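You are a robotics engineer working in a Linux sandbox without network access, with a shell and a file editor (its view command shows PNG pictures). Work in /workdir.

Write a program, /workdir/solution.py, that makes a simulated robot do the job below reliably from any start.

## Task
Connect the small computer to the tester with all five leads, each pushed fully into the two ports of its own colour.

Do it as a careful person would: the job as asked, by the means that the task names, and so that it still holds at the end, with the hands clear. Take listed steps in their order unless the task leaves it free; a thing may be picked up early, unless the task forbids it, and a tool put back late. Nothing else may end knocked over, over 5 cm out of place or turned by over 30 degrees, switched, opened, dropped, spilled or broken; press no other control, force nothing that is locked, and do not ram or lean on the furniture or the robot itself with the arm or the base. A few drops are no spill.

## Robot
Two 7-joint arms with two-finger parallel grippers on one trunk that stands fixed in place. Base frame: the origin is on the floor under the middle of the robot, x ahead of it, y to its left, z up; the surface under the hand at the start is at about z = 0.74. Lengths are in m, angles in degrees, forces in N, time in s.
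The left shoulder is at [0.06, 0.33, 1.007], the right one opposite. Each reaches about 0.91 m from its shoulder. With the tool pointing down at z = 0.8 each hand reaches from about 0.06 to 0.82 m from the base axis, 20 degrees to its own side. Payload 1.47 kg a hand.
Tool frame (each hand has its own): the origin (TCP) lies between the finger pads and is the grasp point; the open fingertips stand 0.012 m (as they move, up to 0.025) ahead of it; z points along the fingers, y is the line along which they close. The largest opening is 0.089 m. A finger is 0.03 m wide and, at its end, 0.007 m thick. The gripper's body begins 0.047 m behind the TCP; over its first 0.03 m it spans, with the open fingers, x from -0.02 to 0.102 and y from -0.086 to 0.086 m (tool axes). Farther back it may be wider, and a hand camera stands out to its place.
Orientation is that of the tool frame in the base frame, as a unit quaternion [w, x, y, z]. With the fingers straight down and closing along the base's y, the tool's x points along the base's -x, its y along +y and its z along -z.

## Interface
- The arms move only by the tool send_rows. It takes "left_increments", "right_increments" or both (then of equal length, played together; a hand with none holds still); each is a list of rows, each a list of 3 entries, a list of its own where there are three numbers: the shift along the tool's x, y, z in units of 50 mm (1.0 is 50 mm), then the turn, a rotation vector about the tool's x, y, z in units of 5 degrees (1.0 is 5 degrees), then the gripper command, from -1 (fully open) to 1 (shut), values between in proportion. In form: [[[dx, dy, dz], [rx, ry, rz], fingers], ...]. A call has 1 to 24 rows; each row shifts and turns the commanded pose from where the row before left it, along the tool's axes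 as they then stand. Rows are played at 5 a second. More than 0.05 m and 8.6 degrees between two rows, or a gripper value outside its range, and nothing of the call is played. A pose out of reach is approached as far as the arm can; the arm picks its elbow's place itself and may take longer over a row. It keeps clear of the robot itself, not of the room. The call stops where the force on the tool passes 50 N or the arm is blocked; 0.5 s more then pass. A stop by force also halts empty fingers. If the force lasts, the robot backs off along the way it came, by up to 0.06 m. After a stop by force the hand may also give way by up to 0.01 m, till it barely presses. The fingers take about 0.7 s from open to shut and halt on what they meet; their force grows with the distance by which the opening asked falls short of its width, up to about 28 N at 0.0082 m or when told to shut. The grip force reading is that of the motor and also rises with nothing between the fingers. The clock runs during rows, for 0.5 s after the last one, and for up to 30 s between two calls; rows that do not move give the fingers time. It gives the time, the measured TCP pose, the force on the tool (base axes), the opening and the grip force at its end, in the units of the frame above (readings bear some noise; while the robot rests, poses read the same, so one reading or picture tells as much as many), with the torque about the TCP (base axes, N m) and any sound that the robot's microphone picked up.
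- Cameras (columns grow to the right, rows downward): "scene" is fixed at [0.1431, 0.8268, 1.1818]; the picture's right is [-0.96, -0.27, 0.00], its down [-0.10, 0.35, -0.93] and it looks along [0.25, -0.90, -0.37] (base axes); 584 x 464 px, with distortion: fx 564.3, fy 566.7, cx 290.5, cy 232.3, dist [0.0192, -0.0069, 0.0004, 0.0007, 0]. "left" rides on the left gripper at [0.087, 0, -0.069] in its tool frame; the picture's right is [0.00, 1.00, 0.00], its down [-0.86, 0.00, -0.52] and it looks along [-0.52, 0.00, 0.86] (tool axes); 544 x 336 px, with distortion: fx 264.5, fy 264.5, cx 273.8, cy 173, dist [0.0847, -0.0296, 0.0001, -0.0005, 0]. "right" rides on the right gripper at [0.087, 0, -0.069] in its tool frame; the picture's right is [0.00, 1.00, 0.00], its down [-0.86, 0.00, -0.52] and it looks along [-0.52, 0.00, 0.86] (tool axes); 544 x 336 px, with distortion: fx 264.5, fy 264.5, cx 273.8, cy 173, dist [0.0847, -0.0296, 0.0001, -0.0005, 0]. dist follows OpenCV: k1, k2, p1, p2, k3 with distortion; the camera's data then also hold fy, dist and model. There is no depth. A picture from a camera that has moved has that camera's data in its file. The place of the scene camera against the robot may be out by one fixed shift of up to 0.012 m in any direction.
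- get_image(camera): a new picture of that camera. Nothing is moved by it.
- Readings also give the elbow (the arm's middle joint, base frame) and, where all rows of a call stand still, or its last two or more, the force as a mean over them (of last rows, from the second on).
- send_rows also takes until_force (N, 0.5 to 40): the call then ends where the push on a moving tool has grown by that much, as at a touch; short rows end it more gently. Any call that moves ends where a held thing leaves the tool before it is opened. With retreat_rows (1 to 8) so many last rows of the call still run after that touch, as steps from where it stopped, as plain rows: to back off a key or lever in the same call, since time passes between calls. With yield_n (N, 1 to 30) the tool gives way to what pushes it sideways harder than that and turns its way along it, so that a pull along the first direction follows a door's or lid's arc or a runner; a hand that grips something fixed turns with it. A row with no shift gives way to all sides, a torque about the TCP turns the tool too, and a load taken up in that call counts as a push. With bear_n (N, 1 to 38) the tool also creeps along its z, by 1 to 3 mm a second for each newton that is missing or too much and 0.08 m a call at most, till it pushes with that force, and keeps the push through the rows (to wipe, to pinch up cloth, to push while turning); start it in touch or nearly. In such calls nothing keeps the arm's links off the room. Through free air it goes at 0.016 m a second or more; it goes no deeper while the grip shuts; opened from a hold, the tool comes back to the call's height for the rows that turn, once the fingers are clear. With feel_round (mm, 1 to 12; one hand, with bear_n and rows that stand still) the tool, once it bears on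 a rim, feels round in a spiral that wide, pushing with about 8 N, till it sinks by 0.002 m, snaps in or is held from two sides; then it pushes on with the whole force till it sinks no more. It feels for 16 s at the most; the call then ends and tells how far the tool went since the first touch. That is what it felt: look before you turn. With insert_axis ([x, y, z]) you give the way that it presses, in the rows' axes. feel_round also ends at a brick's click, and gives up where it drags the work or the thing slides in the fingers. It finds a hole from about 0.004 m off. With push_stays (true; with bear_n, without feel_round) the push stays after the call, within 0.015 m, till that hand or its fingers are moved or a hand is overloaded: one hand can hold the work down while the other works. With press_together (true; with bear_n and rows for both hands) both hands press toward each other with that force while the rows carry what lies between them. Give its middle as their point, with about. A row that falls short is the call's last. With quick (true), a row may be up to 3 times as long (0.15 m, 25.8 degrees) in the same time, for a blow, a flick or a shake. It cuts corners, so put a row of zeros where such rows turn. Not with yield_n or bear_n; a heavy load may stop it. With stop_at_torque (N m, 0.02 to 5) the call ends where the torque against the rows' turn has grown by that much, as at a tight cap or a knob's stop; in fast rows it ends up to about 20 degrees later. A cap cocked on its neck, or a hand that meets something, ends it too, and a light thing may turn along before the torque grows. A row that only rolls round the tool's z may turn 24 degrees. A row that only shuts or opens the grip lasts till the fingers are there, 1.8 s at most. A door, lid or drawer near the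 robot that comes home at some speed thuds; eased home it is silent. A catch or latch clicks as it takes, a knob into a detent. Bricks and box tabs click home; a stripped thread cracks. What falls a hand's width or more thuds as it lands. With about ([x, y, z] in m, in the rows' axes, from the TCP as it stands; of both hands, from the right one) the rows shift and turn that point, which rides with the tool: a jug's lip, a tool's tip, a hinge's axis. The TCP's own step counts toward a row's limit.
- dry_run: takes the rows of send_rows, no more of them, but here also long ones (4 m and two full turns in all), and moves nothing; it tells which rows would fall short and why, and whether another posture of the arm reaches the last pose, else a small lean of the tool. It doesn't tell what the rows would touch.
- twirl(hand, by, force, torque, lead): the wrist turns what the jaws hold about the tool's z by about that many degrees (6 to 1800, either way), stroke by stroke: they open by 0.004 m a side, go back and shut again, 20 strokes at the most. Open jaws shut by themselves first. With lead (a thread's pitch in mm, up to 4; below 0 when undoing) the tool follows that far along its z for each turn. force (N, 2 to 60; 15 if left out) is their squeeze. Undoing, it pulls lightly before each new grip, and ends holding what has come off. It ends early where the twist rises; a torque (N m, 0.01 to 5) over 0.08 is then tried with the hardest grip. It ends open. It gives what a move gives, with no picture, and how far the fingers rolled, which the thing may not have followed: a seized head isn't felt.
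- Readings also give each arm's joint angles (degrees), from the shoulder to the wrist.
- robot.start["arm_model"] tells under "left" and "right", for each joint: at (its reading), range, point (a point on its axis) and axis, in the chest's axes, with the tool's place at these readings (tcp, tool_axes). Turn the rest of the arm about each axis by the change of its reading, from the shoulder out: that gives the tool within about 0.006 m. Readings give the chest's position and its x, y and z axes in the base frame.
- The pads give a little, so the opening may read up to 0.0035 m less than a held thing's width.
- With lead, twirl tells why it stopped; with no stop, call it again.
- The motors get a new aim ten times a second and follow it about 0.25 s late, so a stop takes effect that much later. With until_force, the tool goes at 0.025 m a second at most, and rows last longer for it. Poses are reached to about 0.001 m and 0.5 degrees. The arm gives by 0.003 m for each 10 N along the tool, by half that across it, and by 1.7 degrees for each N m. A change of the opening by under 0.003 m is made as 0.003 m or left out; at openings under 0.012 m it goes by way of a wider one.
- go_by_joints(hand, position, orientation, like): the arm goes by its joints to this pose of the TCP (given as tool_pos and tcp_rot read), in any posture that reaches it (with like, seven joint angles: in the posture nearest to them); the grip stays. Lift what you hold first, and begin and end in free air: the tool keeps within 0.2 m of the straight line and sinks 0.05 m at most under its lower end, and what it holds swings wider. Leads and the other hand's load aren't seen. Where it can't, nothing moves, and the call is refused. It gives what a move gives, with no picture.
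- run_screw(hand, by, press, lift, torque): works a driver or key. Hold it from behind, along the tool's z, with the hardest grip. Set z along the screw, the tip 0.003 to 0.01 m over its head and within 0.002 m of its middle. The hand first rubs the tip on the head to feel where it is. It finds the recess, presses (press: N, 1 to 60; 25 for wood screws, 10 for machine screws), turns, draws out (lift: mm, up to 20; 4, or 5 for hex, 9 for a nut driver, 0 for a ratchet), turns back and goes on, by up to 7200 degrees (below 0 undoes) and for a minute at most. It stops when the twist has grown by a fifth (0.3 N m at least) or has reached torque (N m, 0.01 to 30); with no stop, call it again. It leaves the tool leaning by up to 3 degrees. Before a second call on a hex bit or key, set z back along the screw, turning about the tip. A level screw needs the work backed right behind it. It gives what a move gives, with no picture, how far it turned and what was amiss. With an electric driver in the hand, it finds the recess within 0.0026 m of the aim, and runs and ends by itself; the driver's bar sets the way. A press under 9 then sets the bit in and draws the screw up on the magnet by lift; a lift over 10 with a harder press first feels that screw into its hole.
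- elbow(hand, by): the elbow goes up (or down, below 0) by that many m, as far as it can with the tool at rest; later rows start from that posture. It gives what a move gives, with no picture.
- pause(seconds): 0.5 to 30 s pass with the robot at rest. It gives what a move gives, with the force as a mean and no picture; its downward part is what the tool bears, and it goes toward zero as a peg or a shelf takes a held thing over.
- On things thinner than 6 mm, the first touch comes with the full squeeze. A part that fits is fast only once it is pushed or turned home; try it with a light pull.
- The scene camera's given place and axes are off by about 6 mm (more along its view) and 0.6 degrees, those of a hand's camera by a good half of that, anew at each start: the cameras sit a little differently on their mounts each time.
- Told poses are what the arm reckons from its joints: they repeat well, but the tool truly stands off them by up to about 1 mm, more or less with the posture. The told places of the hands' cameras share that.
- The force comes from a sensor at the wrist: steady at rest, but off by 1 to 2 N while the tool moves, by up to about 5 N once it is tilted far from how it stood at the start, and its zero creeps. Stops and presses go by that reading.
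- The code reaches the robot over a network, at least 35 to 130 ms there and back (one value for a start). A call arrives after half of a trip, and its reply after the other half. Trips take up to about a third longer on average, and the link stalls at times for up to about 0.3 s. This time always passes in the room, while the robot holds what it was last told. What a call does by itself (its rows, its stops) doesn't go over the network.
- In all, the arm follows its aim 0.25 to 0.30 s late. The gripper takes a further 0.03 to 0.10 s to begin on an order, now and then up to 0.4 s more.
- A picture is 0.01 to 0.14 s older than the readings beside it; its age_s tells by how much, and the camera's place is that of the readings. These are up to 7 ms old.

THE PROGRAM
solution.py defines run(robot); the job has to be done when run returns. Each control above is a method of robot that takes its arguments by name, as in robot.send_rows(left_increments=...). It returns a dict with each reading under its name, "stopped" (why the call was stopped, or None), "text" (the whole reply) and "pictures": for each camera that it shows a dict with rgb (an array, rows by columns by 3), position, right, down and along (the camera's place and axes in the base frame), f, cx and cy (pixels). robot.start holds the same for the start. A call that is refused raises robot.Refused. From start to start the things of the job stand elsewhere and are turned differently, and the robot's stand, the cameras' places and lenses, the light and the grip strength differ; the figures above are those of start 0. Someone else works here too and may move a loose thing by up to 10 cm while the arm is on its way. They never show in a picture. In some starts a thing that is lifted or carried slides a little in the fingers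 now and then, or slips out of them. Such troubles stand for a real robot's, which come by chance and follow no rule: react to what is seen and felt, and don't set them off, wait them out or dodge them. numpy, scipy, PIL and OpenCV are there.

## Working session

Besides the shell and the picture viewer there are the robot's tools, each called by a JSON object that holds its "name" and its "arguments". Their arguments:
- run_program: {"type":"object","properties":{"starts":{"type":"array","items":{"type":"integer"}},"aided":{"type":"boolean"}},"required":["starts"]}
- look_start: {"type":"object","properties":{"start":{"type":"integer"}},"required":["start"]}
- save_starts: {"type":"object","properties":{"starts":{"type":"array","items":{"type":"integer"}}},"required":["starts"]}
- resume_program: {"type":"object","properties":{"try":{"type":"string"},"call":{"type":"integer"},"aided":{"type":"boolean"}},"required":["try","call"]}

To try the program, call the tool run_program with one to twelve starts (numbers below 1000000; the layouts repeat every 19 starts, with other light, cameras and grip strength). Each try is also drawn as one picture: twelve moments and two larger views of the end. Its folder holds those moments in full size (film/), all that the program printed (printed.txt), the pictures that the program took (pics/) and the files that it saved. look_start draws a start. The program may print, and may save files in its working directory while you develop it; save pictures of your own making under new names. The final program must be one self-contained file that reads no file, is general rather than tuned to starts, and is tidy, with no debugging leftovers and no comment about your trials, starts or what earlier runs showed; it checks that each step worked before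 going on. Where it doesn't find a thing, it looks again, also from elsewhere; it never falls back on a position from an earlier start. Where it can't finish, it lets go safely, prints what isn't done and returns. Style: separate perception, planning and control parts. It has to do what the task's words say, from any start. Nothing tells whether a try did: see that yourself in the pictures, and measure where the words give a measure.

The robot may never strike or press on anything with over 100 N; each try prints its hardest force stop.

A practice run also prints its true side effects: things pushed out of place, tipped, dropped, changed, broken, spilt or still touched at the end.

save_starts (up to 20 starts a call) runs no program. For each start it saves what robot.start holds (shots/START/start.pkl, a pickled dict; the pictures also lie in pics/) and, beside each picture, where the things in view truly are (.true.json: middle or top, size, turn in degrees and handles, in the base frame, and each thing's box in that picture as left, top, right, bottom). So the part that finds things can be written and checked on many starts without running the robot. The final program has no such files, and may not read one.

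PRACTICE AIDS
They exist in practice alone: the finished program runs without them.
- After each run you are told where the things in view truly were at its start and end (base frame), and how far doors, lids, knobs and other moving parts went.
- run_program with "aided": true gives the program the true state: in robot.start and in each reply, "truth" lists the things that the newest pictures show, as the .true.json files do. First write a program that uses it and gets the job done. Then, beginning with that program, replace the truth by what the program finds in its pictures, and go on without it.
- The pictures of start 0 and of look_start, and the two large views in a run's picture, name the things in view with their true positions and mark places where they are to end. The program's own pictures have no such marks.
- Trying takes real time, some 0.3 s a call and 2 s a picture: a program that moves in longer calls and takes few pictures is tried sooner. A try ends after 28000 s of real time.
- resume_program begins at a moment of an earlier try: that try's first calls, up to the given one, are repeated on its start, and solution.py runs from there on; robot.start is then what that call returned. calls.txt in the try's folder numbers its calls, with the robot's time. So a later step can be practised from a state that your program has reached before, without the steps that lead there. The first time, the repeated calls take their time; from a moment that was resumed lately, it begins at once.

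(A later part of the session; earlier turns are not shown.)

```bash
cd /workdir; cat src/c_panel.py src/d_plug.py
```

```text
# ---- Panels ------------------------------------------------------------------

PANEL_EDGES = 25


def patch_maps(view):
    """The colour maps for port patches: a white one is told by its surroundings."""
    surround = cv2.erode(cv2.blur(view.light, (3, 3)), np.ones((15, 15), np.uint8))
    white = view.grey * ramp(view.light / (surround + 0.05), 1.15, 1.45) * ramp(view.light, 0.6, 0.8)
    return {**view.colour, "white": white.astype(np.float32)}


def find_panels(view):
    """Search a picture for rows of five patches, one of each colour, best first."""
    cell, per_pitch = PORT_PITCH / 16, 16
    maps = patch_maps(view)
    stack = np.dstack([maps[colour] for colour in COLOURS])
    xs, ys = np.arange(0.3, 0.9, cell), np.arange(-0.65, 0.65, cell)
    level = grid(xs, ys, [TABLE_Z + PORT_HEIGHT]).reshape(len(xs), len(ys), 3)
    low, high, below, above = (sample(stack, view.project(level + UP * dz * MM))
                               for dz in (-9.5, 9.5, -18, 18))
    on_patch = (low + high) / 2 - 0.5 * (below + above * [1, 1, 1, 1, 0]).astype(np.float32)
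    on_patch -= sample(view.mat, view.project(level))[..., None]
    middle = (len(ys) / 2, len(xs) / 2)
    hits = []
    for yaw in np.arange(-30, 31, 2.5):
        to_level = cv2.getRotationMatrix2D(middle, yaw, 1.0)
        turned = np.dstack([cv2.warpAffine(on_patch[..., k], to_level, on_patch.shape[1::-1],
                                           flags=cv2.INTER_LINEAR | cv2.WARP_INVERSE_MAP)
                            for k in range(len(COLOURS))])
        gaps = np.maximum(np.roll(turned, per_pitch // 2, 1), np.roll(turned, -per_pitch // 2, 1))
        patch = cv2.blur(turned, (11, 1)) - 0.5 * np.maximum(gaps, 0)
        best = patch.max(axis=-1)
        total = sum(np.roll(best, -slot * per_pitch, 1) for slot in range(-2, 3))
        peaks = (total > 2.0) & (total == cv2.dilate(total, np.ones((9, 9), np.uint8)))
        for row, column in np.argwhere(peaks):
            table = patch[row, (column + per_pitch * np.arange(-2, 3)) % len(ys)]
            slots, picks = linear_sum_assignment(-table)
            shares = table[slots, picks]
            if shares.min() > 0.12 and shares.mean() > 0.45:
                y, x = to_level @ [column, row, 1.0] * cell + [ys[0], xs[0]]
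                hits.append((shares.sum(), np.array([x, y, level[0, 0, 2], yaw * DEG]), picks))
    panels = []
    for _, place, picks in sorted(hits, key=lambda hit: -hit[0]):
        if all(np.linalg.norm(place[:2] - other.place[:2]) > 0.2 for other in panels):
            panel = Panel(place, tuple(COLOURS[k] for k in picks), TESTER_HEIGHT)
            panels.append(replace(panel, height=case_height(view, panel)))
    return panels


def case_height(view, panel):
    """The computer's case is black and low, the tester's grey and tall."""
    gaps = grid([0.0], (np.arange(4) - 1.5) * PORT_PITCH, np.linspace(-0.01, 0.01, 5))
    strip = grid([0.0], np.linspace(-0.1, 0.1, 20), [-0.021])
    light = np.median(sample(view.light, view.project(panel.pose.apply(np.r_[gaps, strip]))))
    return COMPUTER_HEIGHT if light < 0.42 else TESTER_HEIGHT


def patch_outline():
    """Points round the five patches, their edges' directions, outward ones and slots."""
    rows = [(slot, ny + t * abs(nz), nz + t * abs(ny), ny, nz)
            for slot in range(5) for ny, nz in ((1, 0), (-1, 0), (0, 1), (0, -1))
            for t in np.linspace(-0.8, 0.8, 7)]
    slot, y, z, ny, nz = np.array(rows).T
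    points = np.c_[0 * y, (slot - 2) * PORT_PITCH + y * PATCH_WIDTH / 2, z * PATCH_HEIGHT / 2]
    return points, np.c_[0 * y, nz, ny], np.c_[0 * y, ny, nz], slot.astype(int)


def pad_outline():
    """Points on the end and the far edge of the open pads, with directions as above."""
    sides = [-MAX_OPENING / 2, MAX_OPENING / 2]
    ends = grid(np.linspace(-9, 9, 16) * MM, sides, [PAD_END])
    edges = grid([-PAD_HALF_WIDTH], sides, np.linspace(-14, 4, 16) * MM)
    along = np.repeat([[1.0, 0, 0], [0, 0, 1.0]], len(ends), axis=0)
    outward = np.repeat([[0, 0, 1.0], [-1.0, 0, 0]], len(ends), axis=0)
    return np.r_[ends, edges], along, outward


def measure_edges(view, inside, frame, camera, reach, points, along, outward):
    """Straight edges found near their expected places: rows of point, pixel and normal."""
    pixels, ahead, beside = (view.project(frame.apply(points + MM * offset), camera)
                             for offset in (0.0, along, outward))
    normals = (ahead - pixels)[:, ::-1] * [1, -1]
    normals /= np.linalg.norm(normals, axis=1, keepdims=True) + 1e-9
    normals *= np.sign((normals * (beside - pixels)).sum(axis=1, keepdims=True))
    offsets, good = find_edges(view, inside, pixels, normals, reach)
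    return np.c_[points, pixels + offsets[:, None] * normals, normals][good]


def edge_misfit(view, frame, camera, edges):
    pixels = view.project(frame.apply(edges[:, :3]), camera)
    return ((pixels - edges[:, 3:5]) * edges[:, 5:]).sum(axis=1)


def patch_edges(view, maps, panel, camera, reach):
    *outline, slots = patch_outline()
    return np.vstack([measure_edges(view, maps[colour], panel.pose, camera, reach,
                                    *(part[slots == slot] for part in outline))
                      for slot, colour in enumerate(panel.colours)])


def robust_fit(misfit, start, expected, spread, soft):
    """Values that fit errors in pixels, with outliers, and stay near the expected ones."""
    def cost(values):
        errors = misfit(values)
        return np.r_[np.sign(errors) * soft * np.sqrt(np.log1p((errors / soft) ** 2)),
                     (values - expected) / spread]

    return least_squares(cost, start, x_scale=spread, max_nfev=12).x


def fit_panel(view, panel, height_spread):
    """Refine a panel's place on its patches. Returns it and how many edge points agree."""
    maps = patch_maps(view)
    values = expected = np.r_[panel.place, 0.0]
    for reach in (10, 7, 4, 2.5, 2.5):
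        edges = patch_edges(view, maps, replace(panel, place=values[:4]), view.camera, reach)

        def misfit(v):
            return edge_misfit(view, Pose(v[:3], turn(v[3])), view.camera, edges) + v[4]

        values = robust_fit(misfit, values, expected, np.array([0.1, 0.1, height_spread, 1, 1]),
                            reach / 6)
    return values[:4], int((abs(misfit(values)) < 0.6).sum())


def fit_mount(views, panel):
    """Calibrate a hand camera on a panel and on its own open fingers.

    Returns the mount, the panel's place and the share of edge points that agree.
    """
    maps = [patch_maps(view) for view in views]
    darkness = [-np.log(view.light) for view in views]
    values = expected = np.r_[np.zeros(6), panel.place, 0.0, np.zeros(3 * len(views))]
    spread = np.r_[[12 * MM] * 3, [1.5 * DEG] * 3, 0.1, 0.1, 5 * MM, 1.0, 1.0,
                   [0.6 * MM] * (3 * len(views))]

    def cameras(v):
        """The arm stands a little off its told pose, differently in each view."""
        return [view.mounted(v[:6]).shifted(off) for view, off in zip(views, v[11:].reshape(-1, 3))]

    for reach, pad_reach in ((10, 0), (7, 0), (4, 14), (4, 8), (2.5, 4), (2.5, 2.5)):
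        trial = replace(panel, place=values[6:10])
        patches = [patch_edges(view, view_maps, trial, camera, reach)
                   for view, view_maps, camera in zip(views, maps, cameras(values))]
        pads = np.vstack([measure_edges(view, dark, view.tool, view.mounted(values[:6]),
                                        pad_reach, *pad_outline())
                          for view, dark in zip(views, darkness)] if pad_reach else [np.zeros(7)])

        def misfit(v):
            return np.concatenate(
                [edge_misfit(view, Pose(v[6:9], turn(v[9])), camera, edges) + v[10]
                 for view, camera, edges in zip(views, cameras(v), patches)]
                + [edge_misfit(views[0], views[0].tool, views[0].mounted(v[:6]), pads)])

        values = robust_fit(misfit, values, expected, spread, max(reach, pad_reach) / 6)
    sought = len(views) * (len(patch_outline()[0]) + len(pad_outline()[0]))
    return values[:6], values[6:10], (abs(misfit(values)) < 0.6).sum() / sought


def track_panel(view, panel):
    """The place of a known panel, searched for anew if it has been moved; None if unseen."""
    place, agreeing = fit_panel(view, panel, 1 * MM)
    if agreeing < PANEL_EDGES or np.linalg.norm(place[:2] - panel.place[:2]) > 5 * MM:
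        fits = [fit_panel(view, found, 1 * MM) for found in find_panels(view)
                if found.colours == panel.colours]
        place, agreeing = max(fits + [(place, agreeing)], key=lambda fit: fit[1])
    return on_table(place) if agreeing >= PANEL_EDGES else None


def on_table(place):
    """A fitted place with the height that the ports have on the table."""
    return np.array([place[0], place[1], TABLE_Z + PORT_HEIGHT, place[3]])


# ---- Plugs -------------------------------------------------------------------

LIKELY_SCORE, SURE_SCORE = 0.55, 0.85


def section(x, width, height, is_round):
    """The corners of a plug's cross-section at x."""
    if is_round:
        angles = np.arange(20) * np.pi / 10
        y, z = np.cos(angles) * width / 2, np.sin(angles) * height / 2
    else:
        bevel = min(0.8 * MM, height / 12)
        y = np.outer([1, -1, 1, -1], [width / 2, width / 2 - bevel]).ravel()
        z = np.outer([1, 1, -1, -1], [height / 2 - bevel, height / 2]).ravel()
    return np.c_[np.full(len(y), x), y, z]


def plug_parts(kind):
    """The corners of the convex parts of a plug, in its frame."""
    def piece(is_round, *sections):
        return np.vstack([section(x, width, height, is_round) for x, width, height in sections])

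    edge, back, boot_end = 0.6 * MM, -BODY_LENGTH, -BODY_LENGTH - BOOT_LENGTH
    full, bevelled = (kind.width, kind.height), (kind.width - 2 * edge, kind.height - 2 * edge)
    tip = (kind.tip_width, kind.tip_height)
    return {
        "body": piece(kind.is_round, (0.0, *bevelled), (-edge, *full),
                      (back + edge, *full), (back, *bevelled)),
        "boot": piece(True, (back, 7.6 * MM, 7.6 * MM), (boot_end, 5.2 * MM, 5.2 * MM)),
        "cord": piece(True, (boot_end, kind.cord, kind.cord),
                      (boot_end - 7 * MM, kind.cord + 3 * MM, kind.cord + 3 * MM)),
        "tip": piece(kind.is_round, (0.0, *tip), (kind.tip_length - MM, *tip),
                     (kind.tip_length, tip[0] - 1.5 * MM, tip[1] - 1.5 * MM)),
    }


PARTS = {colour: plug_parts(kind) for colour, kind in KINDS.items()}


def paint(shape, *outlines):
    """A mask of the convex hulls of sets of pixel positions."""
    mask = np.zeros(shape, np.uint8)
    for pixels in outlines:
        hull = cv2.convexHull(np.round(np.asarray(pixels) * 16).astype(np.int32))
        cv2.fillConvexPoly(mask, hull, 1, cv2.LINE_8, 4)
    return mask


def grow(mask, pixels):
    size = 2 * int(round(pixels)) + 1
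    return cv2.dilate(mask, cv2.getStructuringElement(cv2.MORPH_ELLIPSE, (size, size)))


def solids_mask(view, solids):
    """Where the picture shows convex solids, each given by its corners."""
    shares = np.linspace(0, 1, 7)[:, None, None, None]
    outlines = []
    for corners in solids:
        if len(corners) <= 8:
            corners = (corners[:, None] * shares + corners[None] * (1 - shares)).reshape(-1, 3)
        ahead = corners[(corners - view.camera.p) @ view.camera.R[:, 2] > 0.02]
        if len(ahead):
            outlines.append(view.project(ahead))
    return paint(view.shape, *outlines)


def hidden_mask(view, panels):
    """Where the devices, the plugs in them or the hand's own fingers hide the mat."""
    solids = [view.tool.apply(corners) for corners in finger_solids(view.opening)]
    for panel in panels:
        solids.append(panel.pose.apply(box_corners(*panel.case())))
        solids += [panel.port(colour).apply(np.r_[PARTS[colour]["body"], PARTS[colour]["boot"]])
                   for colour in panel.seated]
    return grow(solids_mask(view, solids), 2)


def window(image, corner, size):
    """A square cut from an image, zero where it leaves the image."""
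    shift = np.float32([[1, 0, -corner[0]], [0, 1, -corner[1]]])
    return cv2.warpAffine(image, shift, (size, size), flags=cv2.INTER_NEAREST)


def match_plug(view, colour, poses, reach, hidden):
    """Slide the outline of a plug in each pose over the picture by up to reach pixels.

    The body and the boot have to show the plug's colour, the ring round them
    must not, and the tip has to be of metal. Returns the best score (about 1
    for a clear plug), its pose and its shift in pixels.
    """
    middle = Plug(colour, poses[0]).middle
    scale = view.pixels_per_metre(middle)
    half = int(min(36 * MM * scale, 110))
    corner = np.round(view.project(middle)).astype(int) - half
    size = 2 * half + 1
    own, metal = (window((image * (1 - hidden)).astype(np.float32), corner - reach, size + 2 * reach)
                  for image in (view.colour[colour], view.metal))

    def mean(mask):
        return mask.astype(np.float32) / max(int(mask.sum()), 1)

    best = (-np.inf, poses[0], np.zeros(2))
    for pose in poses:
        body, boot, cord, tip = (
            paint((size, size), view.project(pose.apply(PARTS[colour][name])) - corner)
            for name in ("body", "boot", "cord", "tip"))
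        whole = body | boot | (tip if colour == "white" else 0)
        ring = grow(whole, max(3.5 * MM * scale, 3)) & ~grow(whole | cord, 1) & 1
        front = ring & grow(tip, 3 * MM * scale)
        inner = cv2.erode(body, np.ones((2, 2), np.uint8)) & ~tip & 1
        stalk = (boot | cord) & ~body & 1
        shape = 0.8 * mean(inner) + 0.25 * mean(stalk) - mean(ring) - 0.4 * mean(front)
        score = (cv2.matchTemplate(own, shape, cv2.TM_CCORR)
                 + cv2.matchTemplate(metal, 0.15 * mean(tip & ~body & 1), cv2.TM_CCORR))
        _, top, _, place = cv2.minMaxLoc(score)
        if top > best[0]:
            best = (top, pose, np.array(place, float) - reach)
    return best


def outline_points(view, colour, pose, part, hidden_by):
    """Points along a part's outline: in the plug's frame, as pixels, and their normals."""
    corners = PARTS[colour][part]
    pixels = view.project(pose.apply(corners))
    hull = cv2.convexHull(pixels.astype(np.float32), returnPoints=False).ravel()
    ends = np.r_[hull, hull[0]]
    sides = np.diff(pixels[ends], axis=0)
    lengths = np.linalg.norm(sides, axis=1) + 1e-9
    walked = np.r_[0, np.cumsum(lengths)]
    stops = np.arange(0.5, walked[-1], 1.3)
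    side = np.searchsorted(walked, stops) - 1
    share = ((stops - walked[side]) / lengths[side])[:, None]
    points = corners[ends[side]] * (1 - share) + corners[ends[side + 1]] * share
    places = pixels[ends[side]] + sides[side] * share
    normals = sides[side, ::-1] * [1, -1] / lengths[side, None]
    normals *= np.sign(((places - pixels.mean(axis=0)) * normals).sum(axis=1, keepdims=True))
    keep = np.ones(len(points), bool)
    for name in hidden_by:
        cover = cv2.convexHull(view.project(pose.apply(PARTS[colour][name])).astype(np.float32))
        keep &= [cv2.pointPolygonTest(cover, tuple(place), True) < -1.0 for place in places]
    return points[keep], places[keep], normals[keep]


def displaced(pose, change):
    """A plug's pose after a shift and a turn about its middle, both in its own axes."""
    pivot = np.array([-BODY_LENGTH / 2, 0.0, 0.0])
    spin = turn(change[5], change[4], change[3])
    return pose @ Pose(pivot - spin @ pivot + change[:3], spin)


def fit_plug(view, colour, expected, spread, hidden, start=0.0):
    """Refine a plug's pose on the edges of its outline.

    spread tells how far the plug may be off the expected pose, in the order of
    `displaced`. Returns that change and the share of the outline that agrees.
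    """
    own = np.maximum(view.colour[colour], view.metal) if colour == "white" else view.colour[colour]
    parts = (("body", ("boot", "cord", "tip"), own), ("boot", ("body", "cord"), own),
             ("tip", ("body",), view.metal))
    change, agreeing = np.zeros(6) + start, 0.0
    for reach in (5, 4, 3, 2):
        pose, edges, tried = displaced(expected, change), [], 0
        for part, hidden_by, inside in parts:
            points, pixels, normals = outline_points(view, colour, pose, part, hidden_by)
            offsets, good = find_edges(view, inside.astype(np.float32), pixels, normals, reach)
            pixels = pixels + np.where(good, offsets, 0)[:, None] * normals
            shown = sample(hidden, pixels) == 0
            edges.append(np.c_[points, pixels, normals][good & shown])
            tried += shown.sum()
        edges = np.vstack(edges)
        if len(edges) < 8:
            return change, 0.0

        def misfit(values):
            return edge_misfit(view, displaced(expected, values), view.camera, edges)

        change = robust_fit(misfit, change, 0.0, spread, reach / 4)
        agreeing = (abs(misfit(change)) < 1.0).sum() / tried
    return change, agreeing


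def lying_pose(middle, yaw):
    return Pose(np.asarray(middle, float), turn(yaw)).advanced(x=BODY_LENGTH / 2)


def trace_cord(view, plug):
    """Follow a plug's cord over the mat for as long as it can be seen."""
    own, step = view.colour[plug.colour].astype(np.float32), 5 * MM
    point = plug.pose.apply([-BODY_LENGTH - BOOT_LENGTH, 0.0, 0.0])
    point[2] = TABLE_Z + plug.kind.cord / 2
    heading, points = plug.pose.heading + np.pi, [point]
    bends, lengths = np.arange(-32, 33, 4) * DEG, np.arange(1, 21, 1.5) * MM
    while len(points) * step < CORD_LENGTH:
        ways = np.c_[np.cos(heading + bends), np.sin(heading + bends), 0 * bends]
        seen = sample(own, view.project(points[-1] + ways[:, None] * lengths[:, None])).mean(axis=1)
        best = (seen - 0.2 * abs(bends)).argmax()
        if seen[best] < 0.22:
            break
        heading += bends[best]
        points.append(points[-1] + step * ways[best])
    return np.array(points)


def locate_on_mat(view, colour, middle, yaws, reach, hidden):
    """The plug that lies on the mat near a point, at about one of the given yaws."""
    score, pose, shift = match_plug(view, colour, [lying_pose(middle, yaw) for yaw in yaws],
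                                    int(reach * view.pixels_per_metre(middle)), hidden)
    middle = view.on_plane(view.project(middle) + shift, middle[2])[0]
    plug = Plug(colour, lying_pose(middle, pose.heading), score)
    if score > 0.45:
        spread = np.array([4 * MM, 4 * MM, 0.05 * MM, 0.1 * DEG, 0.1 * DEG, 10 * DEG])
        change, agreeing = fit_plug(view, colour, plug.pose, spread, hidden)
        if agreeing > 0.25:
            plug.pose = displaced(plug.pose, change)
            plug.pose = lying_pose(plug.middle, plug.pose.heading)
            plug.score = max(score, match_plug(view, colour, [plug.pose], 1, hidden)[0])
        plug.cord = trace_cord(view, plug)
    return plug


def find_plugs(view, panels, colours):
    """All loose plugs of the given colours that a picture shows, best first."""
    hidden = hidden_mask(view, panels)
    scale = view.pixels_per_metre(view.on_plane(view.centre, TABLE_Z)[0])
    near_mat = cv2.blur(view.mat.astype(np.float32), (41, 41)) > 0.2
    plugs = []
    for colour in colours:
        kind, own = KINDS[colour], (view.colour[colour] * (1 - hidden)).astype(np.float32)
        thick = cv2.GaussianBlur(own, (0, 0), 0.33 * kind.width * scale)
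        wide = cv2.GaussianBlur(own, (0, 0), 25 * MM * scale)
        peaks = (thick > 0.5) & (wide < 0.4) & (thick == cv2.dilate(thick, np.ones((11, 11))))
        peaks &= near_mat
        spots = np.argwhere(peaks)[np.argsort(-thick[peaks])][:6, ::-1]
        tried, found = [], []
        for middle in view.on_plane(spots, TABLE_Z + kind.height / 2) if len(spots) else []:
            if any(np.linalg.norm(middle - other) < 16 * MM for other in tried):
                continue
            plug = locate_on_mat(view, colour, middle, np.arange(0, 360, 15) * DEG, 11 * MM, hidden)
            tried.append(plug.middle)
            ends = view.project(plug.pose.apply([[0.0, 0, 0], [-BODY_LENGTH - BOOT_LENGTH, 0, 0]]))
            if (plug.score > LIKELY_SCORE and view.contains(ends, 3).all()
                    and (sample(hidden, ends) == 0).all()):
                found.append(plug)
        plugs += found
    return sorted(plugs, key=lambda plug: -plug.score)


def clutter_map(view, plug):
    """Where the picture shows leads other than this plug's own."""
    others = np.max([view.colour[colour] for colour in COLOURS if colour != plug.colour], axis=0)
    tip = grow(paint(view.shape, view.project(plug.pose.apply(PARTS[plug.colour]["tip"]))), 2)
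    return (others * (1 - tip)).astype(np.float32)


def room_map(views, colour, panels, cells):
    """How far each cell of a level grid is from anything but bare mat and the given lead."""
    blocked, seen = np.zeros(cells.shape[:2], bool), np.zeros(cells.shape[:2], bool)
    for view in views:
        pixels = view.project(cells)
        shown = view.contains(pixels, 2) & (sample(hidden_mask(view, panels), pixels) == 0)
        free = np.maximum(view.mat, grow((view.colour[colour] > 0.3).astype(np.uint8), 3))
        others = np.max([view.colour[other] for other in COLOURS if other != colour], axis=0)
        blocked |= shown & (sample((free - others).astype(np.float32), pixels) < 0.1)
        seen |= shown
    spacing = np.linalg.norm(cells[0, 1] - cells[0, 0])
    return cv2.distanceTransform((seen & ~blocked).astype(np.uint8), cv2.DIST_L2, 3) * spacing


def shaded(view):
    """The view with white allowed to look grey, as it does in the shade of the hand."""
    view = copy(view)
    view.colour = {**view.colour, "white": view.grey * ramp(view.light, 0.45, 0.7)}
    return view


def slide_along(view, colour, expected, offsets):
    """How far along its own axis a plug is from the expected pose, and how well it shows."""
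    view, nothing = shaded(view), np.zeros(view.shape, np.uint8)
    scores = [match_plug(view, colour, [expected.advanced(x=offset)], 1, nothing)[0]
              for offset in offsets]
    return offsets[np.argmax(scores)], max(scores)
```

```bash
cd /workdir; cat src/e_plan.py
```

```text
# ==============================================================================
# Planning
# ==============================================================================

def looking_at(point, distance, yaw, tilt):
    """The tool pose that puts a point in the middle of the hand camera's picture."""
    axes = tool_axes(yaw, tilt)
    return Pose(point - axes @ CAMERA_IN_TOOL.apply([0.0, 0.0, distance]), axes)


def panel_search_poses(side):
    return [Pose(np.array([x, side * y, 0.99]), tool_axes(side * yaw * DEG, 12 * DEG))
            for x, y, yaw in ((0.36, 0.18, 0), (0.3, 0.3, 10), (0.46, 0.16, -15), (0.3, 0.16, 0))]


def calibration_poses(panel, side):
    """Looks at a panel from directions different enough to tell the camera's mount."""
    return [looking_at(panel.pose.p, distance, panel.place[3] + side * yaw * DEG, tilt * DEG)
            for distance, yaw, tilt in ((0.26, 0, -5), (0.23, 35, 22), (0.23, -35, 22))]


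def survey_poses(panel, side):
    """Looks down at the mat, from the likeliest places on."""
    spots = ((-0.13, 0.06), (-0.13, 0.28), (-0.13, -0.16), (-0.24, 0.16), (-0.02, 0.2))
    points = panel.pose.apply([[ahead, side * aside, -PORT_HEIGHT] for ahead, aside in spots])
    points[:, 0] = np.maximum(points[:, 0], 0.33)
    return [looking_at(point, 0.3, side * 90 * DEG, -22 * DEG) for point in points]


def inspection_poses(panel, side):
    """Looks at the plugs in a panel, steeply enough to tell how deep they sit."""
    return [looking_at(panel.pose.apply([-0.02, side * aside, 0.0]), 0.24,
                       panel.place[3] + side * yaw * DEG, tilt * DEG)
            for aside, yaw, tilt in ((0.0, 0, -12), (0.03, 30, -5), (-0.03, -30, -5))]


def parking_pose(side):
    return Pose(np.array([0.38, side * 0.42, 1.0]), tool_axes(side * 30 * DEG))


# ---- Room for the hand -------------------------------------------------------

def surface_points(corners, spacing=9 * MM):
    """Points all over a six-sided solid, given by its corners in the order of `grid`."""
    cube = corners.reshape(2, 2, 2, 3)
    counts = [int(np.linalg.norm(np.diff(cube, axis=k), axis=-1).max() / spacing) + 2
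              for k in range(3)]
    shares = grid(*(np.linspace(0, 1, count) for count in counts))
    shares = shares[(shares % 1 == 0).any(axis=1)]
    a, b, c = (np.c_[1 - shares[:, k], shares[:, k]] for k in range(3))
    return np.einsum("ni,nj,nk,ijkd->nd", a, b, c, cube)


@lru_cache(maxsize=None)
def hand_points(opening_mm):
    """Points on the hand in the tool frame: fingers, body, plug box and camera."""
    body = [box_corners([-21, -52, -77], [21, 52, -47]), box_corners([-38, -52, -160], [38, 52, -82]),
            box_corners([-57, -18, -125], [-30, 18, -82]), box_corners([68, -20, -100], [104, 20, -52])]
    solids = finger_solids(opening_mm * MM) + [corners * MM for corners in body]
    return np.vstack([surface_points(corners) for corners in solids])


def clearance(points, panels):
    """How far points keep from the devices and from what is seated in them."""
    least = np.inf
    for panel in panels:
        local = panel.pose.inverse().apply(points)
        boxes = [panel.case()]
        for colour in panel.seated:
            y, half = (panel.colours.index(colour) - 2) * PORT_PITCH, KINDS[colour].width / 2
            boxes.append(([-BODY_LENGTH - 2 * BOOT_LENGTH, y - half, -PORT_HEIGHT],
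                          [0.0, y + half, KINDS[colour].height / 2]))
        for low, high in boxes:
            least = min(least, np.maximum(low - local, local - high).max(axis=1).min())
    return least


def hand_clearance(tool, opening, panels):
    return clearance(tool.apply(hand_points(int(np.ceil(opening / MM)))), panels)


# ---- Grasps ------------------------------------------------------------------

GRASP_TILT = 4 * DEG
GRASP_SETBACK = 6 * MM
TIP_GAP = 1.2 * MM
RAKE_GAP = 0.6 * MM
RAKE_STROKE = 60 * MM


@dataclass
class Grasp:
    """A way to get at a plug: the fingers land on the mat, then slide along it.

    A "square" grasp holds the body so that the plug can be pushed in, a "pinch"
    holds the body or the cord in any way, and a "rake" draws the cord away
    from a wall with shut fingers.
    """

    plug: Plug
    style: str
    landing: Pose
    opening: float
    cost: float
    slide: np.ndarray = field(default_factory=lambda: np.zeros(3))

    @property
    def tool(self):
        return self.landing.shifted(self.slide)


def standing_on_mat(point, axes, opening, gap):
    """The tool pose with the fingers round a point and their lowest corner near the mat."""
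    half = opening / 2 + FINGER_THICKNESS
    corners = grid([-FINGER_HALF_WIDTH + 2 * MM, FINGER_HALF_WIDTH - 2 * MM], [-half, half],
                   [FINGER_REACH]) @ axes.T
    height = TABLE_Z + gap - corners[:, 2].min()
    depth = (point[2] - height) / axes[2, 2]
    return Pose(point - depth * axes[:, 2], axes)


def clutter_cost(view, clutter, tool, opening, ahead=0.0):
    """The area of other leads in the way: it counts most between the fingers.

    ahead is how far the plug sticks out in front of them.
    """
    half = opening / 2 + FINGER_THICKNESS
    spots = grid(np.arange(-FINGER_HALF_WIDTH - ahead, FINGER_HALF_WIDTH + MM / 2, MM),
                 np.arange(-half, half + MM / 2, MM), [FINGER_REACH])
    inner, beside = abs(spots[:, 1]) < opening / 2, spots[:, 0] >= -FINGER_HALF_WIDTH
    weights = np.where(beside, np.where(inner, 2.0, 0.5), 0.5 * inner)
    points = tool.apply(spots) * [1, 1, 0] + UP * (TABLE_Z + 3 * MM)
    return float(weights @ ramp(sample(clutter, view.project(points)), 0.3, 0.7))


def square_pose(plug, opening, back=0.0, aside=0.0):
    point = plug.pose.apply([-FINGER_HALF_WIDTH - GRASP_SETBACK - back, aside, 0.0])
    return standing_on_mat(point, tool_axes(plug.pose.heading, GRASP_TILT), opening, TIP_GAP)


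def square_grasps(view, clutter, plug):
    """Straight down on the body, or from beyond the tip, sweeping crossing cords back."""
    sticks_out = GRASP_SETBACK + plug.kind.tip_length
    for slack, aside in ((4, 0), (3, 0), (2, 0), (3, 1.2), (3, -1.2)):
        opening = plug.kind.width + 2 * slack * MM
        for back in (0, 2, 4):
            tool = square_pose(plug, opening, back * MM, aside * MM)
            cost = clutter_cost(view, clutter, tool, opening, sticks_out)
            yield Grasp(plug, "square", tool, opening, cost + 4 * back + 3 * (4 - slack + abs(aside)))
    opening, unsafe = plug.kind.width + 7 * MM, np.maximum(clutter, hidden_mask(view, []))
    for sweep in np.arange(12, 55, 6) * MM:
        landing, slide = square_pose(plug, opening, -sweep), -sweep * plug.pose.R[:, 0]
        cost = 2 * clutter_cost(view, unsafe, landing, opening, max(sticks_out - sweep, 0.0))
        yield Grasp(plug, "square", landing, opening, cost + 15 + 0.5 * sweep / MM, slide)


def stretches(plug):
    """Parts of a lead as long as a finger is wide, from the plug on.

    Each is given as a cost, points on its axis, its heading, width and height.
    """
    kind = plug.kind
    for cost, middle in ((0, -BODY_LENGTH / 2), (6, -2 * MM)):
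        points = plug.pose.apply(grid(middle + np.array([0.015, 0.0, -0.015]), [0.0], [0.0]))
        yield cost, points, plug.pose.heading, kind.width, kind.height
    for k in range(3, len(plug.cord) - 3):
        points = plug.cord[k - 3:k + 4]
        x, y, _ = points[0] - points[-1]
        yield 3 * k, points, np.arctan2(y, x), kind.cord, kind.cord


def pinches(view, clutter, plug):
    """Upright fingers round the body or the cord, with the hand either way round."""
    for cost, points, heading, width, height in stretches(plug):
        opening, gap = width + 9 * MM, TIP_GAP if height > 6 * MM else -1.5 * MM
        for flip in (0, 1):
            tool = standing_on_mat(points.mean(axis=0), tool_axes(heading + flip * np.pi), opening, gap)
            yield Grasp(plug, "pinch", tool, opening,
                        40 + cost + 20 * flip + clutter_cost(view, clutter, tool, opening))


def rake_gap(width, height, lean):
    """How far from a lead's axis leaning fingers can reach the mat; None if they would ride over it."""
    sine, cosine = np.sin(lean), np.cos(lean)
    step_out, step_up = FINGER_STEP @ [[cosine, -sine], [sine, cosine]] + [0.0, RAKE_GAP]
    if step_up > height + 0.3 * MM:
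        return width / 2 + 0.8 * height * np.tan(lean)
    if step_up < 0.52 * height:
        return width / 2 + step_out + 0.8 * (height - step_up) * np.tan(lean)
    return None


def rakes(view, clutter, plug, panels):
    """Shut fingers, leaning away from a wall, set down between it and the lead."""
    for cost, points, heading, width, height in list(stretches(plug))[:14]:
        for skew, lean, spare, flip in grid([0, -12, 12], [22, 27, 32, 38], [2.5, 1], [0, 1]):
            gap = rake_gap(width, height, lean * DEG)
            if gap is None:
                continue
            yaw = heading + skew * DEG + flip * np.pi
            across = turn(yaw)[:, 1]
            sign = max((1, -1), key=lambda s: clearance(points + s * 0.02 * across, panels))
            out, middle = sign * across, points.mean(axis=0)
            edge = middle + (((points - middle) @ out).min() - gap - spare * MM) * out
            axes = tool_axes(yaw, 0.0, -sign * lean * DEG)
            low_edge = axes @ [0.0, sign * FINGER_THICKNESS, FINGER_REACH]
            landing = Pose(edge * [1, 1, 0] + UP * (TABLE_Z + RAKE_GAP) - low_edge, axes)
            awkward = 0.4 * (lean + abs(skew)) - 3 * spare + 20 * flip
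            yield Grasp(plug, "rake", landing, 0.0,
                        65 + 0.5 * cost + awkward + 0.5 * clutter_cost(view, clutter, landing, 0.0),
                        (RAKE_STROKE + gap) * out)


def cheapest(grasps, panels, tried):
    """The best of the grasps that leave room for the hand, shunning those tried in vain."""
    def cost(grasp):
        alike = [np.linalg.norm(old.landing.p - grasp.landing.p) < 12 * MM
                 for old in tried if old.style == grasp.style]
        return grasp.cost + 25 * len(alike) + 40 * sum(alike)

    for grasp in sorted(grasps, key=cost):
        if all(hand_clearance(pose, grasp.opening, panels) > 3 * MM
               for pose in (grasp.landing, grasp.tool)):
            return grasp
    return None


def best_grasp(view, plug, panels, tried):
    clutter = clutter_map(view, plug)
    grasps = [*square_grasps(view, clutter, plug), *pinches(view, clutter, plug)]
    if clearance(plug.cord[:12], panels) < 0.08:
        grasps += rakes(view, clutter, plug, panels)
    return cheapest(grasps, panels, tried)


def centred_in_hand(tool, plug):
    """A plug's pose in the tool frame, once the fingers have closed on it."""
    held = tool.inverse() @ plug.pose
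    ahead = held.R[:, 0] * [1, 0, 1] / np.hypot(held.R[0, 0], held.R[2, 0])
    across = np.array([0.0, 1.0, 0.0])
    return Pose(held.p * [1, 0, 1], np.c_[ahead, across, np.cross(ahead, across)])


# ---- Order and places --------------------------------------------------------

def is_own_end(plug, side, panels):
    """Whether a plug is the end of its lead that belongs on the given side."""
    if any(plug.colour in panel.seated for panel in panels):
        return True
    between_devices = np.mean([panel.place[1] for panel in panels])
    return side * (plug.middle[1] - between_devices + 0.15 * np.sin(plug.pose.heading)) > 0


def in_the_way(points, port, side):
    """How deep points lie in the area that the cords from the inner ports will cover."""
    local = port.inverse().apply(points)
    return np.minimum(-side * local[..., 1], local[..., 0] + 0.2)


def next_step(grasps, panel, side, moves):
    """Which grasp to make, and whether to seat that plug or only to move it aside.

    The ports are filled from the inner end on, so that no cord runs across an
    empty one. Before that, plugs that the cords would cover are moved outward.
    """
    for grasp in grasps[1:]:
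        plug = grasp.plug
        covered = in_the_way(plug.middle, panel.port(plug.colour), side) > 0
        if grasp.style == "square" and covered and moves[plug.colour] < 3:
            return grasp, False
    for grasp in grasps:
        if grasp.style != "square" and (grasp is grasps[0] or moves[grasp.plug.colour] < 3):
            return grasp, False
    return grasps[0], True


def distance_to_lines(point, starts, end):
    """How far a point is from the straight lines that run from each start to the end."""
    ways = end - starts
    shares = np.clip(((point - starts) * ways).sum(axis=1) / ((ways ** 2).sum(axis=1) + 1e-9), 0, 1)
    return np.linalg.norm(starts + shares[:, None] * ways - point, axis=1)


def shift_to_clear_spot(views, plug, others, panel, side, panels):
    """How to shift a plug so that it lies free, its cord slack and off the other plugs."""
    step, xs, ys = 2.5 * MM, np.arange(0.2, 0.75, 2.5 * MM), np.arange(-0.55, 0.55, 2.5 * MM)
    cells = grid(xs, ys, [TABLE_Z + 2 * MM]).reshape(len(xs), len(ys), 3)
    room = room_map(views, plug.colour, panels, cells).astype(np.float32)
    spots = grid(np.arange(0.29, 0.62, 0.01), np.arange(-0.42, 0.421, 0.01), [plug.middle[2]])
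    shifts = spots - plug.middle
    along = spots[:, None] + np.outer([-20 * MM, 0.0, 20 * MM], plug.pose.R[:, 0])
    free = sample(room, (along[..., 1::-1] - [ys[0], xs[0]]) / step).min(axis=1)
    length = np.linalg.norm(shifts, axis=1)
    cost = (length + 8 * np.maximum(28 * MM - free, 0) + 3 * np.maximum(40 * MM - length, 0)
            + 3 * np.maximum(in_the_way(spots, panel.port(plug.colour), side) + 35 * MM, 0))
    for other in others:
        passing = distance_to_lines(other.middle, spots, plug.cord[:45][-1])
        cost += 4 * np.maximum(30 * MM - passing, 0)
    for device in panels:
        if plug.colour in device.seated:
            anchor = device.port(plug.colour).apply([-BODY_LENGTH - 4 * BOOT_LENGTH, 0.0, 0.0])
            cost += 20 * np.maximum(np.linalg.norm(spots - anchor, axis=1) - CORD_LENGTH + 0.02, 0)
    opening = plug.kind.width + 8 * MM
    tool = square_pose(plug, opening)
    for shift in shifts[np.argsort(cost)]:
        if (clearance(plug.middle[None] + shift, panels) > 70 * MM
                and hand_clearance(tool.shifted(shift), opening, panels) > 18 * MM):
            return shift
    return np.zeros(3)


# ---- Ways --------------------------------------------------------------------

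SAFE_Z = TABLE_Z + TESTER_HEIGHT + 2 * FINGER_REACH


def between(start, end, side, step):
    """Poses from start to end; the yaw goes the way round that the wrist allows."""
    first, last = (wrap(pose.heading, side * WRIST_MIDDLE) for pose in (start, end))
    upright = turn(-first) @ start.R
    bend = Rotation.from_matrix(upright.T @ turn(-last) @ end.R).as_rotvec()
    angle = abs(last - first) + np.linalg.norm(bend)
    count = int(np.ceil(max(np.linalg.norm(end.p - start.p) / step, angle / (8.4 * DEG), 1)))
    return [Pose(start.p + share * (end.p - start.p),
                 turn(first + share * (last - first)) @ upright
                 @ Rotation.from_rotvec(share * bend).as_matrix())
            for share in np.arange(1, count + 1) / count]


def raised(pose, z):
    """The pose, lifted to the height z if it is lower."""
    return pose.shifted(UP * max(z - pose.p[2], 0.0))


def way_over(start, end):
    """Waypoints that cross above everything on the table."""
    return [raised(start, SAFE_Z), raised(end, SAFE_Z), end]


def carrying_way(start, end, side, held, panels):
    """Waypoints for a hand with a plug: low if there is room, so that the cord stays slack."""
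    points = np.r_[hand_points(20), held.apply([[14 * MM, 0, 0], [0, 0, 0], [-40 * MM, 0, 0]])]
    lifted = raised(start, end.p[2])
    drawn_back = lifted.shifted([min(end.p[0] - 0.02 - start.p[0], 0.0), 0.0, 0.0])
    needed = min(12 * MM, clearance(lifted.apply(points), panels) - MM)
    for way in ([lifted, end], [lifted, drawn_back, end]):
        poses = [pose for a, b in zip(way, way[1:]) for pose in between(a, b, side, 20 * MM)]
        if min(clearance(pose.apply(points), panels) for pose in poses) > needed:
            return way
    return way_over(start, end)


def close_look_pose(tool, opening, panels):
    """A look at a grasp from just above it, with the fingers out of the picture's way."""
    ahead = turn(tool.heading)[:, 0] * 45 * MM
    pose = tool.shifted(ahead + UP * 75 * MM)
    return pose if hand_clearance(pose, opening, panels) > 10 * MM else raised(pose, SAFE_Z)


def before_port(port, kind, held, gap, above=0.0):
    """The tool pose that holds a plug in line with a port, its tip a gap from the panel."""
    return port.advanced(x=-kind.tip_length - gap, z=above) @ held.inverse()
```

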